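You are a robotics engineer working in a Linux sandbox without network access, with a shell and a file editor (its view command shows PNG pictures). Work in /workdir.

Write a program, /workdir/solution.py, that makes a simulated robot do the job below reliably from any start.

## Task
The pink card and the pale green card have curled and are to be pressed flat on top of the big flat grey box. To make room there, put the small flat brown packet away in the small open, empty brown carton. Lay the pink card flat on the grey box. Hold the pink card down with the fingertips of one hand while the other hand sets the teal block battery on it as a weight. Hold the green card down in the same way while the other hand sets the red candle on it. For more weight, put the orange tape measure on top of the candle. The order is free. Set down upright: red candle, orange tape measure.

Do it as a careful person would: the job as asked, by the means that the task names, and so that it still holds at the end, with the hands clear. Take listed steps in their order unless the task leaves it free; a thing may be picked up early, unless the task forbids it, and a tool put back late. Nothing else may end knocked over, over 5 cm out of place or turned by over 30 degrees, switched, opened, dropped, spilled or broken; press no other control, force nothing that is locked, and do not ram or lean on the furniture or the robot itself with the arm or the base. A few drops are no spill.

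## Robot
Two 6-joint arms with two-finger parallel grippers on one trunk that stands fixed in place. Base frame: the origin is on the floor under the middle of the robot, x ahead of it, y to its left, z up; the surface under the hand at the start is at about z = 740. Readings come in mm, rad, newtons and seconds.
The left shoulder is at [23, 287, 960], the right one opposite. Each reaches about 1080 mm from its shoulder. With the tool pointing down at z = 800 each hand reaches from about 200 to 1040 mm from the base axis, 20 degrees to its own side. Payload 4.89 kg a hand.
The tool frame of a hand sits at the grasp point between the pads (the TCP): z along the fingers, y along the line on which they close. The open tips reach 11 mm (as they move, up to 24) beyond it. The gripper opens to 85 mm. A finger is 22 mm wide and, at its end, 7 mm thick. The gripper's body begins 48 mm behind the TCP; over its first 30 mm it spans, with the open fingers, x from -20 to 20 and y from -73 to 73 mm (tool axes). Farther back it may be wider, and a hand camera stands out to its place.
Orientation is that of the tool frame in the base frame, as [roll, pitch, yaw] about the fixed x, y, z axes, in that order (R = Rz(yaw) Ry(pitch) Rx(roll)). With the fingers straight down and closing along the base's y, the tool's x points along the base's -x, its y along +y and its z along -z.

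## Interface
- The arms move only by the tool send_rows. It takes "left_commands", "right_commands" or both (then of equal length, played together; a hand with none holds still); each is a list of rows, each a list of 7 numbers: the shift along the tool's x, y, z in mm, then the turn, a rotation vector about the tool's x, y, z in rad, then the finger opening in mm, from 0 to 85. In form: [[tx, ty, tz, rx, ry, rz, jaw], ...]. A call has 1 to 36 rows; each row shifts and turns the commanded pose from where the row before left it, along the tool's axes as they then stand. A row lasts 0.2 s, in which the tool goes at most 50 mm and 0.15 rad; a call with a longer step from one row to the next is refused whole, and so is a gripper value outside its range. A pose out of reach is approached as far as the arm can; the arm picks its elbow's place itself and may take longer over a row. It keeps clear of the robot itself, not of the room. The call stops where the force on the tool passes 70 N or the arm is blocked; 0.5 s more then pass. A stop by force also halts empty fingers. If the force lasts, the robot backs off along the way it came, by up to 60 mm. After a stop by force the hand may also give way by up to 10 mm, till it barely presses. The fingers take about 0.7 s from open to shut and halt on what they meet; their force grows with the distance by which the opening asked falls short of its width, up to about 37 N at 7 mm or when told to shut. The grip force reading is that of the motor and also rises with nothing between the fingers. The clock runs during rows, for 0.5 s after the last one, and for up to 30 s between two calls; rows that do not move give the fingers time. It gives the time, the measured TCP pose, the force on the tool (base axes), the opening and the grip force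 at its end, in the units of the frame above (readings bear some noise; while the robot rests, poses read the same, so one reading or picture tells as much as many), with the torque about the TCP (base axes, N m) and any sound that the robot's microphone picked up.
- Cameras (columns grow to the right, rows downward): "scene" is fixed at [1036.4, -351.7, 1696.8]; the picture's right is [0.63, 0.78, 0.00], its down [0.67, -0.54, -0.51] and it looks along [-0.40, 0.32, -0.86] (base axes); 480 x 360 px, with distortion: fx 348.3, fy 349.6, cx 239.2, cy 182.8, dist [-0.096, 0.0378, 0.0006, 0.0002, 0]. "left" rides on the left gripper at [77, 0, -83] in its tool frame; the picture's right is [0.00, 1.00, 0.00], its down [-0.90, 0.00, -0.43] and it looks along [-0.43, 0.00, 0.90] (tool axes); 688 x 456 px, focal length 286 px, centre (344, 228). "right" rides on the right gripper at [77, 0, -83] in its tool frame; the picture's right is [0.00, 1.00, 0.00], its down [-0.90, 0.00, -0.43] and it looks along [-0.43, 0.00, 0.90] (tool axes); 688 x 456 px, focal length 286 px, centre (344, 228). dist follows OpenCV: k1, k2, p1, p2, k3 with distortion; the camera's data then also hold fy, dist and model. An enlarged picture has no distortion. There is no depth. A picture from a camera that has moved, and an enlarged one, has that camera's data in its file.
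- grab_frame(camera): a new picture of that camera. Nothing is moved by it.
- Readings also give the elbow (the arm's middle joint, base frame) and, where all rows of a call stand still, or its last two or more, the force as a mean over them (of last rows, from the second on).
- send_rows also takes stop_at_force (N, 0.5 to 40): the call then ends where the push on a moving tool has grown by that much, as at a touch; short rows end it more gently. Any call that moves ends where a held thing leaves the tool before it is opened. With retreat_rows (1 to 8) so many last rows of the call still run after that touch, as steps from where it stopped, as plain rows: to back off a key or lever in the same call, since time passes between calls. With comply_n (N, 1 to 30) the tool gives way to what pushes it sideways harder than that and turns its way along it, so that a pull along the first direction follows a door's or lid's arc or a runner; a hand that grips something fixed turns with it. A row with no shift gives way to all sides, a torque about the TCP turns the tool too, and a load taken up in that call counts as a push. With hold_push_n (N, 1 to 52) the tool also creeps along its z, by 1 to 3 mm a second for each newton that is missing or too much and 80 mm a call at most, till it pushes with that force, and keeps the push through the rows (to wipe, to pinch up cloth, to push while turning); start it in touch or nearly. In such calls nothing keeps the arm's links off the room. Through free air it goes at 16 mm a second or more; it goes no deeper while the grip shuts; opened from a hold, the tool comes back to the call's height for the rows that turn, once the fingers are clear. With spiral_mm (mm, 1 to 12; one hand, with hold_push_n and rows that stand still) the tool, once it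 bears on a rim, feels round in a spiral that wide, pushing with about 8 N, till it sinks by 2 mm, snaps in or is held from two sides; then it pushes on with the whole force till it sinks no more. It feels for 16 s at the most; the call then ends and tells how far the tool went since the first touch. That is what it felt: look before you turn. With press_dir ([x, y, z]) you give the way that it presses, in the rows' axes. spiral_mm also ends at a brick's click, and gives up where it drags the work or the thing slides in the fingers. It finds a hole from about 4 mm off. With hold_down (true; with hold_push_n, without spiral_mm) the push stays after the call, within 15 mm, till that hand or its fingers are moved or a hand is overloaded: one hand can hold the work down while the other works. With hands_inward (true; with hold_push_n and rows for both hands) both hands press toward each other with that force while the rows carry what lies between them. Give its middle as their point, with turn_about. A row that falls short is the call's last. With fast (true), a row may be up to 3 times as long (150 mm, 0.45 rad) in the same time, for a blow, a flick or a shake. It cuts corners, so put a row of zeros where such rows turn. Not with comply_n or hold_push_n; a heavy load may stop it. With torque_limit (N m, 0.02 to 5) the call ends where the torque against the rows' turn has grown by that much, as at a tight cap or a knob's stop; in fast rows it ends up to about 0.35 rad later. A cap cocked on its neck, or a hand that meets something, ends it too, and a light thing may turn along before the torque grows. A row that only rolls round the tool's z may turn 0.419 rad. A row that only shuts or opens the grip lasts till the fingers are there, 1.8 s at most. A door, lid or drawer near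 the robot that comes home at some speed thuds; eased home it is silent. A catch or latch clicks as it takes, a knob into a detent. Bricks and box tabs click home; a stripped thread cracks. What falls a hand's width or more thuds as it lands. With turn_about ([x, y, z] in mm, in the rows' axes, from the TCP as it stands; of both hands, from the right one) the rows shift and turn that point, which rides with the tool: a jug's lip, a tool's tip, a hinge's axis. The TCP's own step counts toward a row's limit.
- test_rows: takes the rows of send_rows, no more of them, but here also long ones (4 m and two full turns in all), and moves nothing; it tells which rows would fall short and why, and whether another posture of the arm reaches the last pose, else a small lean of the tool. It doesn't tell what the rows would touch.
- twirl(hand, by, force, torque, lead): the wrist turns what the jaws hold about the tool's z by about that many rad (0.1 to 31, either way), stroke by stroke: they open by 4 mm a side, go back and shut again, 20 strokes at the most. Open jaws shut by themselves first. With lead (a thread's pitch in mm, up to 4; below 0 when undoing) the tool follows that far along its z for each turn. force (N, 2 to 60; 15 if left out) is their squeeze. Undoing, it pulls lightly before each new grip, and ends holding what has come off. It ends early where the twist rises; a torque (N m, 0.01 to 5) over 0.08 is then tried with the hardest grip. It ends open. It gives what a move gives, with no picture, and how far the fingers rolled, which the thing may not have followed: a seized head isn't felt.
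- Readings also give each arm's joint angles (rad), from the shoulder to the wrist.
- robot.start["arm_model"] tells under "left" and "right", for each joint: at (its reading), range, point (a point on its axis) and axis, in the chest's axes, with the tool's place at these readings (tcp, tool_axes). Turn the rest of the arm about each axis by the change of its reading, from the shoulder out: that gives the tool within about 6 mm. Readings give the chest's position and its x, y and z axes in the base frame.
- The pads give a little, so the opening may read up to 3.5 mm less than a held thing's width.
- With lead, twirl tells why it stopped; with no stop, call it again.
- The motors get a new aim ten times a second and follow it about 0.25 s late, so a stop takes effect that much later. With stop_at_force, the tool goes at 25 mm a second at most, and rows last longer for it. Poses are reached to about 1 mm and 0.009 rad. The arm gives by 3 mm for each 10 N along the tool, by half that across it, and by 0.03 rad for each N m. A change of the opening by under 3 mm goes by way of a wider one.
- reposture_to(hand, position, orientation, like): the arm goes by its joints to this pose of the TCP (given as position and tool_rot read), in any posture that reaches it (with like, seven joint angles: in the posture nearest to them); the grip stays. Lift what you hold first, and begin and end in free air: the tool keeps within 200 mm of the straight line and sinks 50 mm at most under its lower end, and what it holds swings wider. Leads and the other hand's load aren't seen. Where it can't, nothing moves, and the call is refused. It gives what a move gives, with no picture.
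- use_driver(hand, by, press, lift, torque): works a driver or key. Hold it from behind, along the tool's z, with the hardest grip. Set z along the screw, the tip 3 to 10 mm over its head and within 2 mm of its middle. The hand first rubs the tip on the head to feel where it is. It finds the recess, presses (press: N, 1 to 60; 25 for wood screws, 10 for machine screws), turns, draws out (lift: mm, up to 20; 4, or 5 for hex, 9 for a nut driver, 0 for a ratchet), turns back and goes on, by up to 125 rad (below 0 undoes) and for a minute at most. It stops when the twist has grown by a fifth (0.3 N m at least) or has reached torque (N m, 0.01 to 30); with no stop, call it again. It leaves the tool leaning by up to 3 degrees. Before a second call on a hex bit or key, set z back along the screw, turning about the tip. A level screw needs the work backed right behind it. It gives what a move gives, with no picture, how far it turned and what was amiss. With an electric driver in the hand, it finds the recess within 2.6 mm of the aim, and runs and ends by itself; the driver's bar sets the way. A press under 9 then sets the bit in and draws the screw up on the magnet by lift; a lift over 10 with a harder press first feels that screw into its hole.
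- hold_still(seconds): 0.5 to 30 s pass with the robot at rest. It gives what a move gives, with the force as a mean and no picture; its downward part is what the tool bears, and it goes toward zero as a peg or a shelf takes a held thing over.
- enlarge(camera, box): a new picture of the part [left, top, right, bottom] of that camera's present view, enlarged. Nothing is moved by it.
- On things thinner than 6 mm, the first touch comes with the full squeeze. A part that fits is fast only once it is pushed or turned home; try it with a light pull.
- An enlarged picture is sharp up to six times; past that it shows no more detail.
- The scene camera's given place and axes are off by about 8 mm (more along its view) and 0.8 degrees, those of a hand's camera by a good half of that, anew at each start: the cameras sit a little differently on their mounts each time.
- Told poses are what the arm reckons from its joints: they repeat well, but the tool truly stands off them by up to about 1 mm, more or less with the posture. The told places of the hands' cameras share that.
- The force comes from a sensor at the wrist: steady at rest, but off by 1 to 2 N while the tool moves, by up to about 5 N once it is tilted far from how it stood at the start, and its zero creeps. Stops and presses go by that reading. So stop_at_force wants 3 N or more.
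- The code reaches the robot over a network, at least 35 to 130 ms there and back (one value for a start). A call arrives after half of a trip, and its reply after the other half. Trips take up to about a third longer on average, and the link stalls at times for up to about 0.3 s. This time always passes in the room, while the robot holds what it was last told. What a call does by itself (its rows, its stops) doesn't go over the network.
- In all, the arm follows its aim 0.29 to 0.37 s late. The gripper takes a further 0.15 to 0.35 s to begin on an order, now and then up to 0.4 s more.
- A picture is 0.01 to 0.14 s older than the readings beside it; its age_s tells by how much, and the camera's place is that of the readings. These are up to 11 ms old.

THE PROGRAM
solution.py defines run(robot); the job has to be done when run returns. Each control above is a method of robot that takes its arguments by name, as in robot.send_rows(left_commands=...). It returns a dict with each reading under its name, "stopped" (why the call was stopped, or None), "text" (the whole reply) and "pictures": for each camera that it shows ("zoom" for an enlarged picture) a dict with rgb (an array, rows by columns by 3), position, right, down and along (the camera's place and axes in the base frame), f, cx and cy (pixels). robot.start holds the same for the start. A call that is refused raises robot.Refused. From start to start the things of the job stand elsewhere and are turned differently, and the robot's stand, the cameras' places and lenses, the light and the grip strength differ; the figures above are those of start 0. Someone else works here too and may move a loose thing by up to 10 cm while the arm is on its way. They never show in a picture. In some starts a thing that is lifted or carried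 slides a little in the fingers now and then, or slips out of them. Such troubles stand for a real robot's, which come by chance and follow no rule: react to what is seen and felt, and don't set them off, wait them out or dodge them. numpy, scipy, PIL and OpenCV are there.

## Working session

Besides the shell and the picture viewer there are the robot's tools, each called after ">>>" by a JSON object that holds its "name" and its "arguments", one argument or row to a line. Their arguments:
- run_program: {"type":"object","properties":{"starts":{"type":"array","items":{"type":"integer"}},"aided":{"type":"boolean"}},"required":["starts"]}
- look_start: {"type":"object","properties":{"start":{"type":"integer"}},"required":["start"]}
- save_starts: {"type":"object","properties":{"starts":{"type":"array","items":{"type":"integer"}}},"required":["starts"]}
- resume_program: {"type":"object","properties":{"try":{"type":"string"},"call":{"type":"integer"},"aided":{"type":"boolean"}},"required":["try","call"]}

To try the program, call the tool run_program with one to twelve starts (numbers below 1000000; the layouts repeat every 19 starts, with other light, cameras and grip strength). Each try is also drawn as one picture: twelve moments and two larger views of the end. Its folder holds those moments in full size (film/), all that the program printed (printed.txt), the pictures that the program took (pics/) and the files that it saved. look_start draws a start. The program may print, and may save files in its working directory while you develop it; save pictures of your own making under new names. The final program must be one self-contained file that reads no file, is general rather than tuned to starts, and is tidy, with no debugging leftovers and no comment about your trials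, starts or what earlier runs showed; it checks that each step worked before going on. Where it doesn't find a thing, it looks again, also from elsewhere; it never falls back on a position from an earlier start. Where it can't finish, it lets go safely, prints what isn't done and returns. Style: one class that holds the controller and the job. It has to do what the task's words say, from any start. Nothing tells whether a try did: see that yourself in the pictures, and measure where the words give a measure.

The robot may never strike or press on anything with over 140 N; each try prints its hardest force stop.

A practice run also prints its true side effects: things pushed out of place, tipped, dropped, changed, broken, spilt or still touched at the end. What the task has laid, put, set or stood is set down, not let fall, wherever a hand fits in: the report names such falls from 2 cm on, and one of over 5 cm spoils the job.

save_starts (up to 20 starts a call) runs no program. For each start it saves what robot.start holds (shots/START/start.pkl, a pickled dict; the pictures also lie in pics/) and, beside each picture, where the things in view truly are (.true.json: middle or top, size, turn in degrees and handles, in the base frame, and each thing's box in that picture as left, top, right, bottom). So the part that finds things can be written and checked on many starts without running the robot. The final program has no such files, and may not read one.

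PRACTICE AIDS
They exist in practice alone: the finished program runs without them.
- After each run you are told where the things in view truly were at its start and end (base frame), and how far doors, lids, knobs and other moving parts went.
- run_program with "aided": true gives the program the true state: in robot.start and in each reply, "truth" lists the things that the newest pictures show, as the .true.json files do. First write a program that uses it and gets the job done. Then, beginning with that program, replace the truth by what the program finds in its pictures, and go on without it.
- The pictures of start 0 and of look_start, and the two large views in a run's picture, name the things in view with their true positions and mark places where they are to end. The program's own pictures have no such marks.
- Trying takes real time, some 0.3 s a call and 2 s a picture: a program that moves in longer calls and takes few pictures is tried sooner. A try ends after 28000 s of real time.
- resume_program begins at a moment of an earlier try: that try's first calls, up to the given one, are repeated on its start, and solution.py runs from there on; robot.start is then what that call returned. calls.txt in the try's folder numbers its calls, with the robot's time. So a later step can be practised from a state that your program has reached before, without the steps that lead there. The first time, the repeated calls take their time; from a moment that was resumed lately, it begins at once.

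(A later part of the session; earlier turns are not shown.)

```bash
cd /workdir; sed -n 420,860p dev/core.py
```

```text
        self.jaw[hand] = float(np.clip(opening, 0, 85))
        return self.send({hand: self.tool(hand)[None]})

    def sample(self, hand, route, step):
        """Postures along straight stretches in joint space, no more than a row apart."""
        dense = np.vstack([np.linspace(a, b, 80) for a, b in zip(route, route[1:])])
        poses = self.links(hand, dense)[-1]
        moves = inv(poses[:-1]) @ poses[1:]
        effort = np.max([norm(moves[:, :3, 3], axis=1) / step,
                         Rotation.from_matrix(moves[:, :3, :3]).magnitude() / (0.003 * step),
                         np.abs(np.diff(dense, axis=0)).max(1) / (0.004 * step)], 0)
        along = np.r_[0, np.cumsum(effort + 1e-9)]
        marks = np.linspace(0, along[-1], int(along[-1]) + 2)
        return np.stack([np.interp(marks, along, column) for column in dense.T], -1)

    def price(self, hand, start, end, joining=True):
        """The cost of a straight stretch in joint space.

        It may be tight only while it leads out of a tight start or, when joining, into a tight end.
        A wrist that passes straight gets more room, and a load is kept over the table, low but well clear of things.
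        """
        q, loaded = self.sample(hand, [start, end], 20.0), bool(self.held[hand])
        gap = max(self.gap(hand), 0 if loaded else self.jaw[hand])
        spare = 7 + 35 * np.exp(-(q[:, 4:5] / 0.25) ** 2)
        risks = self.risk(hand, q, gap, others=self.body(OTHER[hand]), spare=spare, loaded=loaded)
        allowed = np.maximum(np.minimum.accumulate(risks), joining * np.minimum.accumulate(risks[::-1])[::-1])
        if (risks > np.maximum(1.15 * allowed, 1)).any():
            return np.inf
        costs = 1 + 10 * np.minimum(risks, 2) ** 2 + 10 * self.wariness(hand, q)
        costs += np.maximum(self.links(hand, q)[-1][:, 2, 3] - 1350, 0) / 30
        if loaded:
            load = self.load_balls(hand, q)
            x, _, z = load[..., :3].mean(1).T
            costs += np.maximum(z - BOX_TOP, 0) / 20 + np.maximum(self.front - x, 0) / 4
            costs += 60 * np.exp(-np.min(self.room(load), (0, 2)) / 15)
        return costs.sum()

    def detours(self, hand, q):
        """Postures with the tool drawn back, lifted, drawn in or swung up from this one."""
        pose, (low, high) = self.links(hand, q)[-1], self.limits[hand].T
        inward = SHOULDER[:2] * (1, SIDE[hand]) - pose[:2, 3]
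        back, up = combinations([0, 0.25], [35, 70, 105, 160, 240, 340])
        poses = np.vstack([shift(*np.outer(inward, back), up) @ pose, pose @ shift(z=[-60])])
        postures = [*self.solve(hand, poses, np.sign(q[4])), *(q - (0, k, 0, k, 0, 0) for k in (0.3, 0.7))]
        return [p for p in postures if np.all((low < p) & (p < high)) and np.abs(p - q).max() < 1.5]

    def shorten(self, hand, way):
        """The cheapest way through some of the corners and midpoints of a way, with its cost."""
        stops = way[:1] + [q for a, b in zip(way, way[1:]) for q in ((a + b) / 2, b)]
        best = [(0.0, stops[:1])]
        for q in stops[1:]:
            best.append(min([(cost + self.price(hand, part[-1], q), part + [q]) for cost, part in best], key=COST))
        return best[-1] if best[-1][0] < np.inf else (np.inf, way)

    def route(self, hand, goal, search=True):
        """Corner postures of a clear way to a goal posture, or None.

        Ways grow from both ends by plain detours and, if none of them join and a search is wanted, at random.
        """
        def grow(tree, cost, way, q):
            cost += self.price(hand, way[-1], q, joining=False)
            if cost < np.inf:
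                tree.append((cost, way + [q]))
            return cost < np.inf

        def join(outs, backs, tries):
            pairs = [(first + last + 25 * np.abs(out[-1] - back[-1])[:3].sum(), first + last, out, back)
                     for (first, out), (last, back) in product(outs, backs)]
            for _, cost, out, back in sorted(pairs, key=COST)[:tries]:
                cost += self.price(hand, out[-1], back[-1])
                if cost < np.inf:
                    yield cost, out + back[::-1]

        trees = [(0.0, [self.joints(hand)])], [(0.0, [goal])]
        for tree in trees:
            for q in self.detours(hand, tree[0][1][0]):
                grow(tree, *tree[0], q)
        found, chance = list(islice(join(*trees, 200), 12)), np.random.default_rng(0)
        low, high = self.limits[hand].T
        for k in range(600 if search and not found else 0):
            tree, other = trees[k % 2], trees[1 - k % 2]
            cost, way = min([tree[i] for i in chance.integers(len(tree), size=2)], key=COST)
            offset = chance.normal((0, -0.1, 0, 0, 0, 0), (0.4, 0.3, 0.4, 0.6, 0.5, 0.8))
            offset += (other[0][1][0] - way[-1]) / 3
            if grow(tree, cost, way, np.clip(way[-1] + chance.uniform(0.1, 1) * offset, low + 0.05, high - 0.05)):
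                ends = (other, tree[-1:]) if k % 2 else (tree[-1:], other)
                found += [self.shorten(hand, way) for _, way in islice(join(*ends, 3), 1)]
            if len(found) == 4:
                break
        return min(found, key=COST)[1] if found else None

    def travel(self, hand, goal, then=(), alone=False):
        """Takes an arm to a posture by a clear way.

        Unless it is to go alone, the other arm first makes room for it and for the postures in then.
        """
        other, needed, way = OTHER[hand], np.vstack([goal, *then]), None
        direct = self.sample(hand, [self.joints(hand), goal], 60.0) if self.held[hand] else needed
        if alone or self.apart(hand, np.vstack([direct, needed])) > 35:
            way = self.route(hand, goal, search=alone)
        for mover in () if alone else (other, hand, other):
            if way is None:
                self.make_way(mover, needed if mover == other else None)
                way = self.route(hand, goal) if self.apart(hand, needed) > 20 else None
        if way is None:
            self.snags[hand].append(goal)
            raise RuntimeError(f"there is no clear way for the {hand} arm")
        self.follow(hand, way)

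    def apart(self, hand, postures):
        """The least gap between an arm in these postures and the other as it stands."""
        return ball_distance(bulky(self.balls(hand, postures, 85.0)), self.body(OTHER[hand])).min()

    def make_way(self, hand, needed=None):
        """Draws an arm back to its own side, well clear of the postures that the other needs.

        A load goes no farther than it has to.
        """
        other, loaded = OTHER[hand], bool(self.held[hand])
        if loaded:
            x, y, z, yaw = combinations([-90, 0, 90], [0, 80, 160, 260], [0, 70, 140, 240], [-0.8, 0, 0.8])
            poses = turn(2, yaw) @ self.tool(hand)
            poses[:, :3, 3] = self.tool(hand)[:3, 3] + np.c_[x, SIDE[hand] * y, z]
            penalty = norm([x, y, 1.5 * z], axis=0) / 250 + np.maximum(self.front - poses[:, 0, 3], 0) / 20
        else:
            x, y, z, yaw = combinations([280, 380, 480], np.arange(250, 800, 110), [1020, 1140, 1260],
                                        np.arange(-2, 3) * 0.8)
            poses, penalty = shift(x, SIDE[hand] * y, z) @ pointing(yaw, 0), np.abs(y - 450) / 1000
        postures = [self.joints(other)] if needed is None else self.sample(other, [self.joints(other), *needed], 120.0)
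        swept = bulky(self.balls(other, np.array(postures)))[:, SHOULDER_END:FINGERS + 4].reshape(-1, 4)
        options = self.rate(hand, poses[None], self.gap(hand), penalty, spare=8.0 if loaded else 25.0, loaded=loaded)
        spots = []
        for cost, _, (q,) in options[:150]:
            apart = ball_distance(bulky(self.balls(hand, q))[SHOULDER_END:], swept).min()
            spots.append((cost + np.exp((60 - apart) / 25), q))
        spots = [q for _, q in sorted(spots, key=COST)]
        for q, search in [(q, False) for q in spots[:5]] + [(q, True) for q in spots[:2]]:
            way = self.route(hand, q, search)
            if way is not None:
                self.follow(hand, way)
                return

    def follow(self, hand, way):
        """Runs a way in rows, slowly with a load."""
        q = self.sample(hand, way, 20.0 if self.held[hand] else 40.0)[1:]
        stopped = self.send({hand: self.links(hand, q)[-1]})
        if stopped or np.abs(self.joints(hand) - q[-1]).max() > 0.15:
            self.snag(hand, stopped or "it took another posture")

    # ---------------------------------------------------------------- pictures

    def snap(self, hand):
        """A picture of a hand's camera, with its pose and the pixels that the robot leaves free."""
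        return self.as_view(hand, self.robot.grab_frame(camera=hand)["pictures"][hand])

    def as_view(self, hand, picture):
        told = np.eye(4)
        told[:3] = np.stack([picture[key] for key in ("right", "down", "along", "position")], 1)
        lens = np.array([[picture["f"], 0, picture["cx"] - 0.5], [0, picture["f"], picture["cy"] - 0.5], [0, 0, 1]])
        view = dict(hand=hand, rgb=picture["rgb"], told=told, pose=told @ self.mount[hand], lens=lens, blobs={})
        hidden = np.zeros(view["rgb"].shape[:2], np.uint8)
        for balls, own in ((self.balls(hand)[FINGERS:], True), (self.balls(OTHER[hand]), False)):
            pixels, depths = self.project(view, balls[:, :3])
            for pixel, depth, radius in zip(pixels, depths, balls[:, 3]):
                if depth > radius:
                    cv2.circle(hidden, pixel.astype(int).tolist(), int(lens[0, 0] * (1.1 * radius + 3) / depth), 1, -1)
            if own:
                hidden = np.maximum.accumulate(hidden, axis=0)
                hidden[-32:] = 1
        view["free"] = 1 - hidden
        view["inner"] = cv2.erode(view["free"], np.ones((7, 7)), borderType=cv2.BORDER_CONSTANT, borderValue=0)
        return view

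    @staticmethod
    def project(view, points):
        """Pixels and depths of points."""
        seen = (points - view["pose"][:3, 3]) @ view["pose"][:3, :3] @ view["lens"].T
        return seen[..., :2] / np.maximum(seen[..., 2:], 1), seen[..., 2]

    @staticmethod
    def ground(view, pixel, height):
        """Where the ray of a pixel meets a height."""
        ray = view["pose"][:3, :3] @ inv(view["lens"]) @ np.r_[pixel, 1]
        return view["pose"][:3, 3] + ray * (height - view["pose"][2, 3]) / min(ray[2], -1e-3)

    def balance(self, hand, views):
        """Takes what is nearly grey in a camera's pictures as its white."""
        pixels = np.vstack([view["rgb"][::6, ::6].reshape(-1, 3) for view in views]).astype(float)
        top = pixels.max(1)
        grey = pixels[(np.ptp(pixels, axis=1) < 0.28 * top) & (top > 70) & (top < 245)]
        self.white[hand] = np.median(grey / grey.mean(1, keepdims=True), 0) * np.median(grey)

    def shades(self, view, rgb):
        """Hue, saturation and brightness of pixels of a view."""
        hsv = cv2.cvtColor((rgb / self.white[view["hand"]]).astype(np.float32), cv2.COLOR_RGB2HSV)
        hsv[..., 0] = (hsv[..., 0] + 130) % 360 - 130
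        return hsv

    def coloured(self, view, colour):
        """The free pixels within ranges of hue, saturation and brightness."""
        if "hsv" not in view:
            view["hsv"] = self.shades(view, cv2.GaussianBlur(view["rgb"].astype(np.float32), (0, 0), 1.0))
        low, high = np.array(colour, float).T
        return cv2.inRange(view["hsv"], low, high) & view["free"]

    @staticmethod
    def probe(image, pixels):
        """An image's values at a grid of pixels."""
        return cv2.remap(image, pixels.astype(np.float32), None, cv2.INTER_LINEAR)

    def blobs(self, view, name):
        """Outlines of the patches that have a thing's colour. A packet that has fallen may lie in the shade."""
        if name not in view["blobs"]:
            mask = self.coloured(view, THINGS[name]["colour"])
            if name == "packet" and name in self.origin:
                mask = (mask | self.coloured(view, SHADED_PACKET)) & ~self.carton_pixels(view, self.carton, 6)
            mask = cv2.morphologyEx(mask, cv2.MORPH_OPEN, np.ones((3, 3)))
            mask = cv2.morphologyEx(mask, cv2.MORPH_CLOSE, np.ones((5, 5)))
            outlines = cv2.findContours(mask, cv2.RETR_EXTERNAL, cv2.CHAIN_APPROX_NONE)[0]
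            view["blobs"][name] = [outline[:, 0] for outline in outlines if cv2.contourArea(outline) > 30]
        return view["blobs"][name]

    # ---------------------------------------------------------------- finding things

    def rim(self, view, points, solids):
        """Points spread round the outline of a convex shape, as far as a view shows it, and the outward normals."""
        pixels, depth = self.project(view, points)
        if depth.min() < 25:
            return points[:0], pixels[:0]
        ring = cv2.convexHull(pixels.astype(np.float32), returnPoints=False)[:, 0]
        ring = np.r_[ring, ring[0]]
        sides = np.diff(pixels[ring], axis=0)
        ends = np.r_[0, np.cumsum(norm(sides, axis=1))]
        marks = (np.arange(RIM_POINTS) + 0.5) / RIM_POINTS * ends[-1]
        rim = np.stack([np.interp(marks, ends, column) for column in points[ring].T], -1)
        normals = sides[np.searchsorted(ends, marks) - 1, ::-1] * (1, -1)
        shown = self.probe(view["inner"], self.project(view, rim)[0][None])[0] > 0
        shown &= ~screened(view["pose"][:3, 3], rim, solids)
        return rim[shown], normals[shown] / norm(normals[shown], axis=1)[:, None]

    def trace(self, view, name, pose, reach, solids):
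        """Searches across a thing's outline for where its hue really ends.

        Returns a row for each point: its place, the outward direction, how far out the edge is, how plain it is
        (0 to 1), and how far off it may well be.
        """
        points, normals = self.rim(view, place(pose, corners(name)), solids)
        if not len(points):
            return np.zeros((0, 9))
        pixels, depth = self.project(view, points)
        scale = depth / view["lens"][0, 0]
        steps = np.linspace(-1, 1, 41) * np.maximum(1.25 * reach / scale, 12)[:, None]
        grid = pixels[:, None] + steps[..., None] * normals[:, None]
        grid = grid[:, :, None] + np.arange(-1, 2)[:, None] * (normals[:, None, None, ::-1] * (1.5, -1.5))
        colours = self.probe(view["rgb"], grid.reshape(len(points), -1, 2)).reshape(grid.shape[:3] + (3,)).mean(2)
        hue, saturation, light = np.moveaxis(self.shades(view, colours), -1, 0)
        (low, high), (faint, _), _ = THINGS[name]["colour"]
        tint = saturation * light / (light + 0.08) * np.clip(1 - np.maximum(low - hue, hue - high) / 8, 0, 1)
        contrast = (tint[:, 2:-6] - tint[:, 6:-2]) / (tint[:, 8:] + 0.03 + faint / 4)
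        contrast = np.maximum(contrast, 0) * self.probe(view["inner"], grid[:, 4:-4, 1])
        offsets = steps[:, 4:-4] * scale[:, None]
        found = np.arange(len(points)), (np.sqrt(contrast) / (1 + (1.5 * offsets / reach) ** 2)).argmax(1)
        outward = np.c_[normals, -((pixels - view["lens"][:2, 2]) * normals).sum(1) / view["lens"][0, 0]]
        return np.c_[points, outward @ view["pose"][:3, :3].T, offsets[found],
                     np.clip(2.5 * contrast[found] - 0.5, 0, 1), 2.0 + 1.2 * scale]

    def fit(self, name, views, pose, spread, axes=np.eye(3), slack=25.0):
        """Fits a thing's outline to the views, shifting and turning it by about spread along the axes.

        Returns the merit and the pose. A view adds 0.4 if all of the outline lies on an edge, and more for lettering.
        """
        solids = self.solids({other: where for other, where in {**self.at, **self.loads()}.items() if other != name})
        if name == "packet" and name in self.origin:
            solids.append((self.carton @ shift(z=-CARTON[2] / 2), CARTON))
        frame, x = shift(*pose[:3, 3]), np.zeros(6)
        frame[:3, :3] = axes
        rest = inv(frame) @ pose
        for reach in np.geomspace(slack, 5, 7) if np.any(spread) else ():
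            rows = np.vstack([self.trace(view, name, pose, reach, solids) for view in views])
            points, outward, (offsets, plain, doubt) = rows[:, :3], rows[:, 3:6], rows[:, 6:].T
            slopes = np.c_[outward @ axes, np.cross(points - pose[:3, 3], outward) @ axes] * spread
            wanted = offsets + slopes @ x
            for width in (reach, reach / 2, reach / 3, reach / 3):
                weighted = slopes.T * plain / doubt ** 2 / (1 + ((wanted - slopes @ x) / width) ** 2) ** 2
                x = np.linalg.solve(weighted @ slopes + np.eye(6), weighted @ wanted)
            pose = frame @ screw(x * spread) @ rest
        merit = 0.0
        for view in views:
            offsets, plain, doubt = self.trace(view, name, pose, 6.0, solids)[:, 6:].T
            merit += max((plain / (1 + (offsets / doubt) ** 4) - 0.6).sum() / RIM_POINTS, -0.1)
            if name == "battery" and max(self.lettering(view, pose @ turn(0, roll)) for roll in (0, np.pi)) > 0:
                merit += 0.25
        return merit, pose

    def on_box(self, point, margin=0.0):
        return bool((np.abs(place(inv(self.box), [point])[0, :2]) < BOX[:2] / 2 - margin).all())

    @staticmethod
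    def rests(name):
        """The ways a thing may rest: its axes, the height of its middle, and whether it is on the box."""
        sides = {"candle": (1,), "battery": (1, 0), "tape measure": (1, 0)}.get(name, ())
        size = np.array(THINGS[name]["size"])
        ways = [(axes, level + np.abs(axes[2, :3]) @ size / 2, level > TABLE)
                for axes in (np.eye(4), *(turn(axis, np.pi / 2) for axis in sides)) for level in (TABLE, BOX_TOP)]
        if name == "tape measure":
            ways.append((np.eye(4), BOX_TOP + THINGS["candle"]["size"][2] + 1 + size[2] / 2, True))
        if name == "pink card":
            ways.append((turn(1, 1e-3), BOX_TOP + 20, False))
        if name == "packet":
            ways += [(turn(1, lean), TABLE + 44, False) for lean in (-0.8, 0.8)]
        return ways

    @staticmethod
    def freedom(name, pose):
        """How far a fit may shift and turn a thing: only a card or packet that lies askew may leave its level."""
        if name in ("pink card", "packet") and pose[2, 2] < 1 - 1e-9:
            return 30, 30, 25, 0.2, 0.2, 0.8
        return 30, 30, 0, 0, 0, 0 if name == "candle" and pose[2, 2] > 0.9 else 0.8

    def guesses(self, name, views, near):
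        """Where the patches of a thing's colour suggest it may rest: the middle and the axes."""
        size, found = np.array(THINGS[name]["size"], float), []
        anywhere = self.box is None or name == "green card"
        for axes, height, boxed in self.rests(name):
            spots = []
            for view in views:
                for blob in self.blobs(view, name):
                    spot = self.ground(view, (blob.min(0) + blob.max(0)) / 2, height)
                    scale = self.project(view, spot)[1] / view["lens"][0, 0]
                    area = cv2.contourArea(cv2.convexHull(blob)) * scale ** 2
                    within = norm(spot[:2] - self.centre) < 900 if near is None else norm(spot[:2] - near[:2, 3]) < 250
                    if within and 0.2 < area * size.min() / size.prod() < 2.6:
                        spots += [spot] if anywhere or self.on_box(spot) == boxed else []
            spots = np.reshape(spots, (-1, 3))
            for _ in range(3):
                if len(spots):
                    close = norm(spots[:, None] - spots, axis=-1) < 28
                    group = close[close.sum(1).argmax()]
                    found.append((group.sum(), np.median(spots[group], 0), axes))
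                    spots = spots[~group]
        return [(spot, axes) for count, spot, axes in found if count > 0.3 * max(map(COST, found))]

    def locate(self, name, views, near=None, least=0.3):
        """Finds a thing in the views, with more than the least merit, and notes its pose; returns that merit or 0."""
        best = (least, None)
        for spot, axes in self.guesses(name, views, near):
            chosen = [view for view in views
                      if (np.abs(self.project(view, spot)[0] / view["lens"][:2, 2] - 1) < 1.1).all()]
            chosen = sorted(chosen, key=lambda view: norm(view["pose"][:3, 3] - spot))[:6]
            spread = self.freedom(name, axes)
            for yaw in np.arange(4 if spread[5] else 1) * np.pi / 4 if chosen else ():
                merit, pose = self.fit(name, chosen, shift(*spot) @ turn(2, yaw) @ axes, spread, slack=32.0)
                likely = 1.0 if axes[2, 2] == 1 else 0.95 if name in self.origin or "card" in name else 0.6
                best = max(best, (likely * merit, pose), key=COST)
        if best[1] is None:
            return 0.0
        self.at[name] = self.right_way_up(name, best[1], views, near)
        return best[0]

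    def wick(self, view, pose):
        """How plainly a view shows a thin dark line over the top of the candle in this pose."""
        pixel, depth = self.project(view, place(pose, [(0, 0, THINGS["candle"]["size"][2] / 2 + 6)])[0])
        grid = pixel + np.mgrid[-9:10, -9:10].T * 0.7 * view["lens"][0, 0] / max(depth, 30)
        light = self.probe(view["rgb"], grid).max(2) + np.float32(20)
        return (1 - light / cv2.morphologyEx(light, cv2.MORPH_CLOSE, np.ones((7, 7))))[4:-4, 4:-4].max()

    def lettering(self, view, pose):
        """1 if a view shows letters in the middle of the battery's top in this pose, -1 if it is plain, else 0."""
        face = np.mgrid[-17:18, -10:11, 8:9].reshape(3, -1).T
        pixels, sight = self.project(view, place(pose, face))[0][None], view["pose"][:3, 3] - pose[:3, 3]
        teal = self.probe(self.coloured(view, THINGS["battery"]["colour"]), pixels).mean()
        if teal < 0.55 or norm(sight) > 450 or sight @ pose[:3, 2] < 0.4 * norm(sight):
            return 0
        saturation = self.shades(view, self.probe(view["rgb"], pixels))[0, :, 1]
        pale = saturation < 0.72 * np.percentile(saturation, 80)
        return -1 if pale.mean() < 0.06 else int((np.abs(face[pale, :2].mean(0)) < (6, 3.5)).all())

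    def right_way_up(self, name, pose, views, before):
        """A pose with z toward the thing's top, as told by a wick or lettering, or else the end that fell forward."""
        def evidence(pose):
            forward = pose[:3, 2] @ ((0, 0, 1) if before is None else pose[:3, 3] - place(before, [(0, 0, -200)])[0])
            mark = {"candle": self.wick, "battery": self.lettering}.get(name)
            return 0.08 * np.sign(forward) + (sum(mark(view, pose) for view in views) if mark else 0)

        if name == "packet" or pose[2, 2] > 0.5 and not (name == "battery" and name in self.origin):
            return pose
        return max(pose, pose @ turn(0, np.pi), key=evidence)

    def track(self, name, views, trust=0.08):
        """Corrects a thing's pose from new views, or finds it nearby; returns the merit, or 0 if it is not seen."""
        known = self.at[name]
        merit, pose = self.fit(name, views, known, self.freedom(name, known))
        if merit > 0.1:
            self.at[name] = self.right_way_up(name, pose, views, known)
        return self.locate(name, views, known, max(merit + trust, 0.17)) or merit * (merit > 0.1)

    def overhead(self, view, image, xs, ys, height):
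        """An image of a view laid on a level grid, and the weight that it deserves there."""
        pixels, depth = self.project(view, np.stack(np.broadcast_arrays(xs[:, None], ys, height), -1))
        u, v = np.moveaxis(pixels.astype(np.float32), -1, 0)
        weight = cv2.remap(view["inner"], u, v, cv2.INTER_NEAREST) * (depth > 50) / np.maximum(depth, 50) ** 2
        return cv2.remap(image, u, v, cv2.INTER_LINEAR), weight

    def rectangle(self, views, size, height, middle, reach, yaws):
        """The level rectangle near a point whose sides lie best on edges in the views: its pose and score."""
        cell, (long, across) = 2.0, np.round(np.asarray(size[:2]) / 4).astype(int)
        span = int((reach + norm(size[:2]) / 2) / cell) + 2
        steps = np.arange(-span, span + 1) * cell
        edges, total = 0.0, 1e-12
        for view in views:
            light = np.log(view["rgb"].astype(np.float32).mean(2) + 12)
            image, weight = self.overhead(view, light, middle[0] + steps, middle[1] + steps, height)
            gx, gy = np.gradient(cv2.GaussianBlur(image, (0, 0), 0.8))
            edges = edges + np.stack([gx * gx, gx * gy, gy * gy], -1) * (weight / (gx * gx + gy * gy + 9e-4))[..., None]
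            total = total + weight[..., None]
        edges, best = (edges / total).astype(np.float32), (-1.0, None)
        inside = np.hypot(steps[:, None], steps) <= reach
        for yaw in yaws:
            c, s = np.cos(yaw), np.sin(yaw)
            level = cv2.warpAffine(edges, cv2.getRotationMatrix2D((span, span), -np.degrees(yaw), 1), edges.shape[:2])
            ends = cv2.blur(level @ np.float32([c * c, 2 * c * s, s * s]), (2 * across + 1, 1))
            sides = cv2.blur(level @ np.float32([s * s, -2 * c * s, c * c]), (1, 2 * long + 1))
            score = sum(np.sqrt(np.roll(ends, k * long, 0).clip(0)) + np.sqrt(np.roll(sides, k * across, 1).clip(0))
                        for k in (-1, 1)) * inside / 4
            i, j = np.unravel_index(score.argmax(), score.shape)
            if score[i, j] > best[0]:
                best = (score[i, j], shift(*middle[:2], height) @ turn(2, yaw) @ shift(steps[i], steps[j]))
        return best[1], best[0]

    def find_carton(self, views):
        """The carton's rim: round a dark brown patch that stays put at the rim's height from every side."""
        xs, ys = np.arange(250, 1100, 10.0), np.arange(-1000, 1000, 10.0)
        laid = [self.overhead(view, self.coloured(view, CARTON_INSIDE), xs, ys, CARTON_RIM) for view in views]
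        brown = sum(mask * weight for mask, weight in laid) / (sum(weight for _, weight in laid) + 1e-5)
        peak, rims = cv2.blur(brown, (7, 7)) - cv2.blur(brown, (31, 31)), []
        for _ in range(3):
            i, j = np.unravel_index(peak.argmax(), peak.shape)
            rims.append(self.rectangle(views, CARTON - WALL, CARTON_RIM, (xs[i], ys[j]), 90, deg(np.arange(0, 180, 3))))
            peak[np.hypot(xs[:, None] - xs[i], ys - ys[j]) < 150] = -1
        return max(rims, key=lambda rim: rim[1])
```

```bash
cd /workdir; sed -n 860,1300p dev/core.py
```

```text
    # ---------------------------------------------------------------- mapping the table

    def calibrate(self, views):
        """Finds how each camera really sits on its hand, from features that several views share."""
        sift, features, pairs = cv2.SIFT_create(900, contrastThreshold=0.015), [], []
        for view in views:
            points, marks = sift.detectAndCompute(cv2.cvtColor(view["rgb"], cv2.COLOR_RGB2GRAY), view["inner"])
            rays = np.array([(p.pt[0] - 0.25, p.pt[1] - 0.25, 1) for p in points]) @ inv(view["lens"]).T
            features.append((rays / norm(rays, axis=1)[:, None], marks))
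        told = np.array([view["told"] for view in views])
        for i, j in product(range(len(views)), repeat=2):
            if i < j and 50 < norm(told[i, :3, 3] - told[j, :3, 3]) < 480:
                pairs += [(i, j, *features[i][0][a.queryIdx], *features[j][0][a.trainIdx])
                          for a, b in cv2.BFMatcher().knnMatch(features[i][1], features[j][1], k=2)
                          if a.distance < 0.7 * b.distance]
        pairs, spread = np.array(pairs), np.array([4, 4, 4, 0.007, 0.007, 0.007])

        def mounts(x):
            return {hand: screw(six * spread) for hand, six in zip(SIDE, x.reshape(2, 6))}

        def misfit(x, pairs):
            mount = mounts(x)
            first, second = (told @ np.array([mount[view["hand"]] for view in views]))[pairs[:, :2].T.astype(int)]
            a, b = (first[:, :3, :3] @ pairs[:, 2:5, None])[..., 0], (second[:, :3, :3] @ pairs[:, 5:, None])[..., 0]
            across_a, across_b = (np.cross(first[:, :3, 3] - second[:, :3, 3], ray) for ray in (a, b))
            return views[0]["lens"][0, 0] * (across_a * b).sum(1) / np.sqrt((across_a ** 2 + across_b ** 2).sum(1))

        x = np.zeros(12)
        for limit in (5.0, 1.5):
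            good = pairs[np.abs(misfit(x, pairs)) < limit]
            x = least_squares(lambda x: np.r_[misfit(x, good), 1.5 * x], x, loss="soft_l1", f_scale=0.5).x
        self.mount = mounts(x)
        for view in views:
            view["pose"] = view["told"] @ self.mount[view["hand"]]

    @staticmethod
    def depth_points(view, neighbours):
        """Points in space for the pixels of a view that its neighbours match at one depth only."""
        def small(image):
            return cv2.resize(image, None, fx=0.5, fy=0.5, interpolation=cv2.INTER_AREA)

        def mean(image):
            return cv2.blur(image, (5, 5))

        lens = np.array([[0.5, 0, -0.25], [0, 0.5, -0.25], [0, 0, 1]]) @ view["lens"]
        (image, usable), *rest = [(np.sqrt(small(v["rgb"].astype(np.float32).mean(2)) + 4), small(v["inner"]))
                                  for v in [view] + neighbours]
        average = mean(image)
        variance = mean(image * image) - average ** 2 + 0.01
        nearness = np.linspace(1 / 1500, 1 / 150, 110)
        match, count = np.zeros((2, len(nearness)) + image.shape, np.float32)
        for neighbour, (other, valid) in zip(neighbours, rest):
            between = inv(neighbour["pose"]) @ view["pose"]
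            for k, near in enumerate(nearness):
                plane = lens @ (between[:3, :3] + np.outer(between[:3, 3], (0, 0, near))) @ inv(lens)
                warped, seen = (cv2.warpPerspective(source, plane, image.shape[::-1], flags=kind | cv2.WARP_INVERSE_MAP)
                                for source, kind in ((other, cv2.INTER_LINEAR), (valid, cv2.INTER_NEAREST)))
                level = mean(warped)
                alike = 2 * (mean(warped * image) - level * average) / (mean(warped * warped) - level ** 2 + variance)
                match[k] += seen * np.maximum(alike, 0)
                count[k] += seen
        match /= np.maximum(count, 2)
        v, u = np.nonzero((match[1:-1].max(0) > 0.6) & (usable > 0))
        curves = match[:, v, u]
        k = curves[1:-1].argmax(0) + 1
        before, best, after = (curves[k + d, np.arange(len(k))] for d in (-1, 0, 1))
        sure = best - (curves * (np.abs(np.arange(len(nearness))[:, None] - k) > 3)).max(0) > 0.06
        between = np.clip((after - before) / np.maximum(2 * (2 * best - before - after), 1e-6), -0.5, 0.5)
        near = nearness[k] + between * (nearness[1] - nearness[0])
        return place(view["pose"], np.c_[u, v, np.ones(len(u))] @ inv(lens).T / near[:, None])[sure]

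    def point_cloud(self, views):
        """Points above the table on which at least three views agree."""
        clouds = []
        for view in views:
            same = [v for v in views if v is not view and v["hand"] == view["hand"]]
            same.sort(key=lambda v: norm(v["pose"][:3, 3] - view["pose"][:3, 3]))
            points = self.depth_points(view, same[:4])
            cells = (points - MAP_ORIGIN) / MAP_CELL
            clouds.append(points[((cells > 1.5) & (cells < np.subtract(MAP_SHAPE, (1, 1, 8)))).all(1)])
        points = np.vstack(clouds)
        points = points[sum(cKDTree(cloud).query(points, distance_upper_bound=8)[0] < 8 for cloud in clouds) >= 3]
        return points[cKDTree(points).query(points, k=[12], distance_upper_bound=15)[0][:, 0] < 15]

    def carton_walls(self, points):
        """The carton's walls in its own frame, and each open flap as a plate from the rim to the edge seen over it."""
        local, walls = place(inv(self.carton), points), []
        for quarter in range(4):
            long, across = CARTON[:2] if quarter % 2 == 0 else CARTON[1::-1]
            rim = turn(2, quarter * np.pi / 2) @ shift(0, (across - WALL) / 2)
            walls.append((rim @ shift(z=-CARTON[2] / 2), (long, WALL, CARTON[2])))
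            x, y, z = place(inv(rim), local).T
            over = (np.abs(x) < long / 2 - 25) & (np.abs(y - 15) < 30) & (z > 40) & (z < 130)
            if over.sum() > long:
                out, up = np.median(y[over]), np.median(z[over]) + 5
                flap = rim @ shift(0, out / 2, up / 2) @ turn(0, -np.arctan2(out, up))
                walls.append((flap, (long, 8, np.hypot(out, up))))
        return walls

    def build_map(self, points):
        """Keeps the box and the carton as shapes, and all that is no thing of the job as a distance field.

        What is too low to tell from shadows is kept only as a density of litter.
        """
        self.walls = self.carton_walls(points)
        known = [(self.box @ shift(z=-BOX[2] / 2 - 10), BOX, 24), (self.box, (*BOX[:2] - 30, 50), 18),
                 (self.carton @ shift(z=-CARTON[2] / 2), CARTON, 24)]
        known += [(self.carton @ pose, size, 20) for pose, size in self.walls]
        known += [(pose, THINGS[name]["size"], 24) for name, pose in self.at.items() if name != "pink card"]
        if "pink card" in self.at:
            known.append((self.at["pink card"] @ shift(self.raised_end() * 75), (30, 120, 160), 16))
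        for pose, size, margin in known:
            points = points[box_distance(points, pose, size) > margin]
        cells = np.round((points - MAP_ORIGIN) / MAP_CELL).astype(int)
        count = np.zeros(MAP_SHAPE)
        np.add.at(count, tuple(cells.T), 1)
        self.litter = ndimage.uniform_filter(count[..., :6].sum(2), 3)
        count[..., :5] = 0
        low = np.arange(MAP_SHAPE[2]) * MAP_CELL < 135
        count[low & (27 * ndimage.uniform_filter(count, 3) < 55)] = 0
        count[~low & (19 ** 2 * ndimage.uniform_filter(count[..., ~low].sum(2), 19) < 105)[..., None]] = 0
        cluster = ndimage.label(count, np.ones((3, 3, 3)))[0]
        weight = np.bincount(cluster.ravel(), count.ravel())
        cells = np.argwhere(weight[cluster] >= np.where(low, 200, 45))
        heights = np.full(MAP_SHAPE[:2], -1)
        np.maximum.at(heights, (cells[:, 0], cells[:, 1]), cells[:, 2])
        tall = ndimage.grey_dilation(np.where(heights * MAP_CELL > 280, heights, -1), 3)
        for bridge in ((19, 1), (1, 19)):
            heights = np.maximum(heights, ndimage.grey_erosion(ndimage.grey_closing(tall, bridge), 3))
        squared = np.where(heights * MAP_CELL > 220, ndimage.grey_dilation(heights, 9), -1)
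        heights = np.maximum(heights, ndimage.grey_dilation(squared, 3))
        self.clutter = MAP_CELL * ndimage.distance_transform_edt(np.arange(MAP_SHAPE[2]) > heights[..., None])

    def move_both(self, goals):
        """Takes both arms at once to postures high over the table."""
        count = max(len(self.sample(hand, [self.joints(hand), q], 42.0)) for hand, q in goals.items()) + 1
        stopped = self.send({hand: self.links(hand, np.linspace(self.joints(hand), q, count)[1:])[-1]
                             for hand, q in goals.items()})
        if stopped:
            raise RuntimeError(f"the arms were stopped while looking round ({stopped})")

    def look_round(self):
        """Takes overlapping pictures of the whole work area from above."""
        views, aside = [], 60 * np.sin(self.rounds * np.array([2.0, 4.5]))
        self.rounds += 1
        for x, y, z, tilt, yaw in SURVEY:
            goals = {}
            for hand, side in SIDE.items():
                home = np.array([300, side * SHOULDER[1], z])
                spot = np.r_[(x, side * y) + aside + (self.centre - (435, 0)) * (0.6, 0.7), z]
                spots = home + np.linspace(1, 0, 30)[:, None] * (spot - home)
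                q = self.solve(hand, shift(*spots.T) @ pointing(side * deg(yaw), deg(tilt)))
                goals[hand] = q[np.argmax(q[:, 2] > 0.45)]
            if self.clutter is not None and not views:
                for hand, q in goals.items():
                    self.travel(hand, q)
            self.move_both(goals)
            views += self.glance()
        return views

    def get_bearings(self):
        """Raises the hands and takes the middle of the work area from a first look."""
        self.move_both({hand: self.solve(hand, shift(z=1250 - self.tool(hand)[2, 3]) @ self.tool(hand))
                        for hand in SIDE})
        views = self.glance()
        for view in views:
            self.balance(view["hand"], [view])
        self.centre = np.array([450.0, np.mean([self.tool(hand)[1, 3] for hand in SIDE])])
        if self.locate("pink card", views):
            self.centre = self.at["pink card"][:2, 3] + (0, 100)

    def survey(self):
        """Calibrates the cameras, finds everything and maps the clutter."""
        if self.clutter is None:
            self.get_bearings()
        self.understand(self.look_round())

    def understand(self, views):
        for hand in SIDE:
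            self.balance(hand, [view for view in views if view["hand"] == hand])
        self.calibrate(views)
        known, self.at, self.box = self.at, {}, None
        on_top = [name for name in ("green card", "packet") if self.locate(name, views)]
        near, reach = (self.at[on_top[0]][:2, 3], 170) if on_top else (self.centre + (250, 0), 350)
        self.box, box_score = self.rectangle(views, BOX, BOX_TOP, near, reach, deg(np.arange(0, 180, 1.5)))
        self.at = {name: known[name] for name in self.done if name in known}
        for name in THINGS:
            if name not in self.done:
                self.locate(name, views)
        self.front = min([pose[0, 3] for pose in (self.box, *self.at.values())]) - 20
        self.carton, carton_score = self.find_carton(views)
        self.build_map(self.point_cloud(views))
        if min(box_score, carton_score) < 0.35:
            raise RuntimeError("the box or the carton cannot be made out")

    # ---------------------------------------------------------------- looking again

    def glance(self):
        return [self.snap(hand) for hand in SIDE]

    def watch(self, point, hand=None, busy=None, unlike=(), distance=230.0):
        """Aims a free hand's camera at a point, from another side than the views in unlike; returns the hand.

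        With busy, the postures that the other arm is about to take, that arm is left alone.
        """
        yaw, tilt, far = combinations(deg(np.arange(0, 360, 30)), deg([-45, -25, 0, 25, 45]), [1.0, 1.5])
        poses = shift(*point) @ pointing(yaw, tilt) @ shift(-50, 0, -CAMERA[2] - far * distance)
        rays = place(poses, [CAMERA])[:, 0] - point
        sight = np.full((len(rays), 5, 4), 15.0)
        sight[..., :3] = point + np.linspace(0.3, 0.9, 5)[:, None] * rays[:, None]
        rays /= norm(rays, axis=1)[:, None]
        penalty = far - rays[:, 2] + 2.0 * (np.min(self.room(sight), (0, 2)) < 0)
        for view in unlike:
            earlier = view["pose"][:3, 3] - point
            penalty += 2 * np.exp(-norm(rays - earlier / norm(earlier), axis=1) / 0.4)
        others = None
        if busy is not None:
            others = np.vstack([*bulky(self.balls(OTHER[hand], np.asarray(busy))), self.body(OTHER[hand])])
            penalty += 2.0 * (ball_distance(sight, others).min(1) < 0)
        options = [(*option, eye) for eye in ([hand] if hand else SIDE) if not self.held[eye]
                   for option in self.rate(eye, poses[None], 85.0, penalty, others=others, spare=20.0)[:3]]
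        for _, _, q, eye in sorted(options, key=COST):
            if busy is None or self.route(eye, q[0], search=False) is not None:
                self.jaw[eye] = 85.0
                self.travel(eye, q[0], alone=busy is not None)
                return eye
        return None

    def find(self, name, enough=0.45):
        """Looks from several sides where a thing was last seen, then from farther off, then everywhere.

        Returns the views that it was found in.
        """
        views, merit = [], 0.0
        for distance in (230.0, 210.0, 310.0, 400.0) if name in self.at else ():
            if merit < enough:
                hand = self.watch(self.at[name][:3, 3], unlike=views, distance=distance)
                views += [self.snap(hand)] if hand else self.glance()
                merit = self.track(name, views, trust=0.01)
        if not merit and not any(self.held.values()):
            self.at.pop(name, None)
            views = self.look_round()
            merit = self.locate(name, views)
        if not merit:
            raise RuntimeError(f"the {name} cannot be found")
        return views

    def confirm(self, *names):
        """Corrects the poses of things from where the cameras stand, or else looks for them."""
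        views = self.glance()
        for name in names:
            if name not in self.at or not self.track(name, views):
                self.find(name, enough=0.25)

    def settle(self, look):
        """Looks, and again for as long as something is seen to move; returns how far things have moved or tipped."""
        def layout():
            return np.array([(*pose[:2, 3], 20 * pose[2, 2]) for pose in (self.box, self.carton, *self.at.values())])

        first = latest = layout()
        for _ in range(8):
            look()
            earlier, latest = latest, layout()
            if norm(latest - earlier, axis=1).max() < 5:
                break
            self.reading.update(self.robot.hold_still(seconds=0.6))
        return norm(latest - first, axis=1).max()

    def silhouette(self, view, solids):
        """The pixels that some boxes cover."""
        mask, cube = np.zeros_like(view["free"]), np.array(list(product((-0.5, 0.5), repeat=3)))
        for pose, size in solids:
            pixels, depths = self.project(view, place(pose, cube * size))
            if depths.min() > 10:
                cv2.fillConvexPoly(mask, cv2.convexHull(pixels.astype(np.int32)), 1)
        return mask > 0

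    def carton_pixels(self, view, pose, margin=0):
        """The pixels that the carton covers in a pose."""
        parts = [(shift(z=-CARTON[2] / 2), CARTON), *self.walls]
        return self.silhouette(view, [(pose @ part, np.add(size, 2 * margin)) for part, size in parts])

    def track_carton(self, view):
        """Slides the carton's shape over the brown in a view and fits its rim, to see whether it has been moved."""
        def cover(pose):
            return brown[self.carton_pixels(view, pose)].sum()

        brown = self.coloured(view, CARDBOARD) - 0.5 * view["free"]
        for name, pose in self.loads().items():
            brown[self.silhouette(view, [(pose, THINGS[name]["size"])])] = 0
        pose = max(self.carton @ shift(*combinations(*[np.arange(-100, 101, 20)] * 2)), key=cover)
        for step in (12, 12, 12, 8, 8, 4, 4, 2, 2):
            x, y, yaw = combinations(*[(0, -step, step)] * 3)
            pose = max(pose @ shift(x, y) @ turn(2, yaw / 120), key=cover)
        yaws = np.arctan2(pose[1, 0], pose[0, 0]) + deg(np.arange(-6, 7))
        rim, score = self.rectangle([view], CARTON - WALL, CARTON_RIM, pose[:3, 3], 12, yaws)
        pose = rim if score > 0.55 else pose
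        if norm(pose[:3, 3] - self.carton[:3, 3]) > 15:
            self.carton = pose

    def track_box(self, hand, busy):
        """Looks at the box with a free hand. If the green card on it has moved, the box may have gone along."""
        middle, known, views = self.box[:3, 3], self.at["green card"][:3, 3], []
        for distance in (280.0, 330.0, 380.0):
            self.watch(middle, hand, busy=busy, unlike=views, distance=distance)
            views.append(self.snap(hand))
            if self.track("green card", views) and norm(self.at["green card"][:3, 3] - known) < 10:
                return views
        yaw, carried = np.arctan2(self.box[1, 0], self.box[0, 0]), middle + self.at["green card"][:3, 3] - known
        stayed = self.rectangle(views, BOX, BOX_TOP, middle, 6, yaw + deg(np.arange(-2, 3)))[1]
        pose, went = self.rectangle(views, BOX, BOX_TOP, carried, 30, yaw + deg(np.arange(-18, 19, 1.5)))
        if went > stayed + 0.05:
            self.box = pose
        return views

    def check_grasp(self, hand, views):
        """Corrects where the held thing sits between the fingers, if it has plainly slid or swung."""
        (name, grasp), tool, best = self.held[hand], self.tool(hand), -0.1
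        for spread, margin in (((1, 2, 1, 0, 0, 0), 0.1), ((10, 2, 25, 0, 0, 0), 0.07), ((10, 2, 25, 0, 0.3, 0), 0.12)):
            merit, pose = self.fit(name, views, tool @ inv(grasp), spread, tool[:3, :3], 15.0)
            if merit > best + margin:
                best, self.held[hand] = merit, (name, inv(pose) @ tool)
            best = max(best, 0)

    # ---------------------------------------------------------------- choosing grips and landings

    def raised_end(self):
        """Which way along the pink card its higher end lies."""
        return 1.0 if self.at["pink card"][2, 0] > 0 else -1.0

    def grips(self, name):
        """Ways to grip a thing: tool poses in its frame, the widths gripped, and costs.

        On a fallen thing the fingertips stay short of the side that it will be set on.
        """
        level, size = stance(name, self.at[name])
        if name == "pink card":
            raised = self.raised_end()
            corner, slant, roll = combinations([-1, 1], deg(np.arange(0, 81, 5)), [-1, 1])
            tips = shift(raised * (size[0] / 2 - 12), corner * (size[1] / 2 - 11), 0.5)
            axes = pointing(np.pi / 2 * (1 + raised) + raised * corner * slant, deg(91)) @ turn(2, roll * np.pi / 2)
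            return tips @ axes @ shift(z=-fingertip(0)), np.zeros(len(roll)), 0.3 * np.abs(slant - 0.5)
        tilts = np.arange(-60, 61, 10 if name == "packet" else 7.5)
        yaws = np.arange(0, 360, {"candle": 10, "packet": 180}.get(name, 90))
        yaw, tilt, higher, along = combinations(yaws, deg(tilts), [4, 14, 22] if THINGS[name]["size"][2] > 30 else [0],
                                                [-30, 0, 30] if name == "packet" else [0])
        width, depth = np.where(np.abs(yaw % 180 - 90) > 30, size[1], size[0]), min(size[2] / 2, 12)
        cost = 0.5 * np.abs(tilt) + 0.5 * (width > size[:2].min()) + (higher / 22) ** 2 / 2
        if not level[2, 2]:
            cost[(yaw % 90 > 0) | (higher > 4)] = np.inf
            higher = 17 * (width == THINGS["candle"]["size"][2])
        height = np.maximum(3 + depth * np.cos(tilt) + FINGER_HALF_WIDTH * np.abs(np.sin(tilt)) - size[2] / 2, higher)
        beyond = 3 + depth * np.abs(np.sin(tilt)) + FINGER_HALF_WIDTH * np.cos(tilt) - (size[:2].sum() - width) / 2
        along = along - np.sign(tilt) * np.maximum(beyond, 0) * (level[2, 2] < 1)
        tips = level @ turn(2, deg(yaw)) @ shift(along, 0, height) @ pointing(0, tilt) @ shift(z=depth)
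        return tips @ shift(z=-fingertip(width.clip(0, 85))), width, cost

    def opening(self, width):
        """How wide the fingers stand as they come to a thing or leave it."""
        return min(width + 25.0 / self.daring, 85.0) if width else 25.0

    def pick_ways(self, name):
        """For each grip, the tool's poses before the thing, on it, and with it lifted."""
        grip = self.at[name] @ self.grips(name)[0]
        return np.array([grip @ shift(z=-way_in(name)), grip, shift(z=55.0) @ grip])

    def choose_pick(self, name, plan_put):
        """The hand, grip and postures that serve best both for picking a thing up and for putting it down."""
        grasps, widths, penalty = self.grips(name)
        ways, options = self.pick_ways(name), []
        for hand, width in product(SIDE, np.unique(widths)):
            rated = self.rate(hand, ways, self.opening(width), np.where(widths == width, penalty, np.inf),
                              things=self.without(name), touch=not width)
            options += [(*option, hand) for option in rated]
        best, puts = (np.inf, None), {}
        for cost, option, q, hand in sorted(options, key=COST):
            if cost + min(puts.values(), default=0) / 2 > best[0] - 0.3 and best[1]:
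                break
            key = (hand, q[0, 4] > 0, widths[option], *inv(grasps[option])[:3, 2:].round(2).ravel())
            if key not in puts:
                puts[key] = plan_put(hand, grasps[option], widths[option], q[-1])[0]
            if cost + puts[key] < best[0]:
                best = (cost + puts[key], (hand, option, q))
        return best[1]

    @staticmethod
    def put_ways(targets, grasp, lift, way_out):
        """For each target pose of a thing, the tool's poses over it, on the way down, at it and drawn back."""
        down = targets @ grasp
        return np.array([shift(z=lift) @ down, shift(z=lift / 2) @ down, down, down @ shift(z=-way_out)])

    def carton_ways(self, grasp):
        """The packet is too long to lie across the carton and the hand too wide for the other way: it leans.

        Its foot goes close to the wall that it points at, so that its head comes to rest under the rim.
        """
        yaw, slope, lean, along = combinations(deg([-90, 90]), deg([48, 53, 58]), deg(np.arange(-24, 25, 6)),
                                               [-30, -18, 0, 18, 30])
        free_end_down = turn(1, slope) @ turn(2, np.pi * (grasp[0, 3] > 0))
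        foot = CARTON[1] / 2 - WALL - 4 - place(free_end_down, corners("packet"))[..., 0].max(1)
        targets = shift(along) @ turn(1, lean) @ turn(2, yaw) @ shift(foot) @ free_end_down
        lowest = place(targets, corners("packet"))[..., 2].min(1)
        targets = self.carton @ shift(z=WALL - CARTON[2] - lowest) @ targets
        ways = self.put_ways(targets, grasp, 125.0, 90.0)
        ways[0] = self.carton @ shift(0, -16 * np.sign(yaw)) @ inv(self.carton) @ ways[0]
        return ways, 2 * np.abs(slope - deg(53)) + 2.5 * np.abs(lean) + np.abs(along) / 200

    def card_ways(self, grasp):
        """The tool's poses over a place on the box, with the far edge down, the near edge let down, and drawn back.

        For each way that the card may be turned, the two best free places are kept.
        """
        xs, ys = np.arange(-90, 91, 30), np.arange(-60, 61, 30)
        x, y, yaw, pitch = combinations(xs, ys, deg(np.arange(0, 360, 15)), deg([25, 33]))
        local = shift(x, y, 0.5) @ turn(2, yaw)
        size = np.array(THINGS["pink card"]["size"])
        outline = place(local, np.transpose(combinations(*[np.linspace(-0.5, 0.5, 5)] * 2, [0])) * size)
        margin = (BOX[:2] / 2 - np.abs(outline[..., :2])).min((1, 2))
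        for name, pose in self.without("pink card").items():
            margin = np.minimum(margin, box_distance(place(self.box, outline), pose, THINGS[name]["size"]).min(1))
        flat = self.box @ local @ grasp
        penalty = np.exp(-margin / 15) + 2 * (pitch - pitch.min()) + (self.box @ local)[:, 0, 3] / 600
        penalty = np.where(margin > 10, penalty, np.inf).reshape(len(xs) * len(ys), -1)
        np.put_along_axis(penalty, penalty.argsort(0)[2:], np.inf, 0)
        up, reach = np.sign(grasp[2, 1]), place(inv(grasp), corners("pink card"))[:, 2].max()
        tilted = flat @ shift(z=reach) @ turn(0, up * pitch) @ shift(z=-reach)
        lowest = place(tilted @ inv(grasp), corners("pink card"))[..., 2].min(1)
        tilted = shift(z=BOX_TOP + 1.5 - lowest) @ tilted
        tips = flat @ shift(z=fingertip(0))
        tips[:, 2, 3] = BOX_TOP + 8
        steep = turn(0, up * deg(50)) @ shift(0, up * 10, -fingertip(20))
        clear = tips @ shift(z=-32) @ steep
        ways = np.array([shift(z=45.0) @ tilted, tilted, tips @ steep, clear, shift(z=60.0) @ clear])
        return ways, penalty.ravel()

    def stack_ways(self, name, grasp, base, along=0.0):
        """Ways to stand a thing on another, turned any way, this far along it from its middle."""
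        spot = self.at[base] @ shift(along, 0, (THINGS[base]["size"][2] + THINGS[name]["size"][2]) / 2)
        return self.put_ways(spot @ turn(2, deg(np.arange(0, 360, 15))), grasp, 45.0, way_in(name)), 0.0
```

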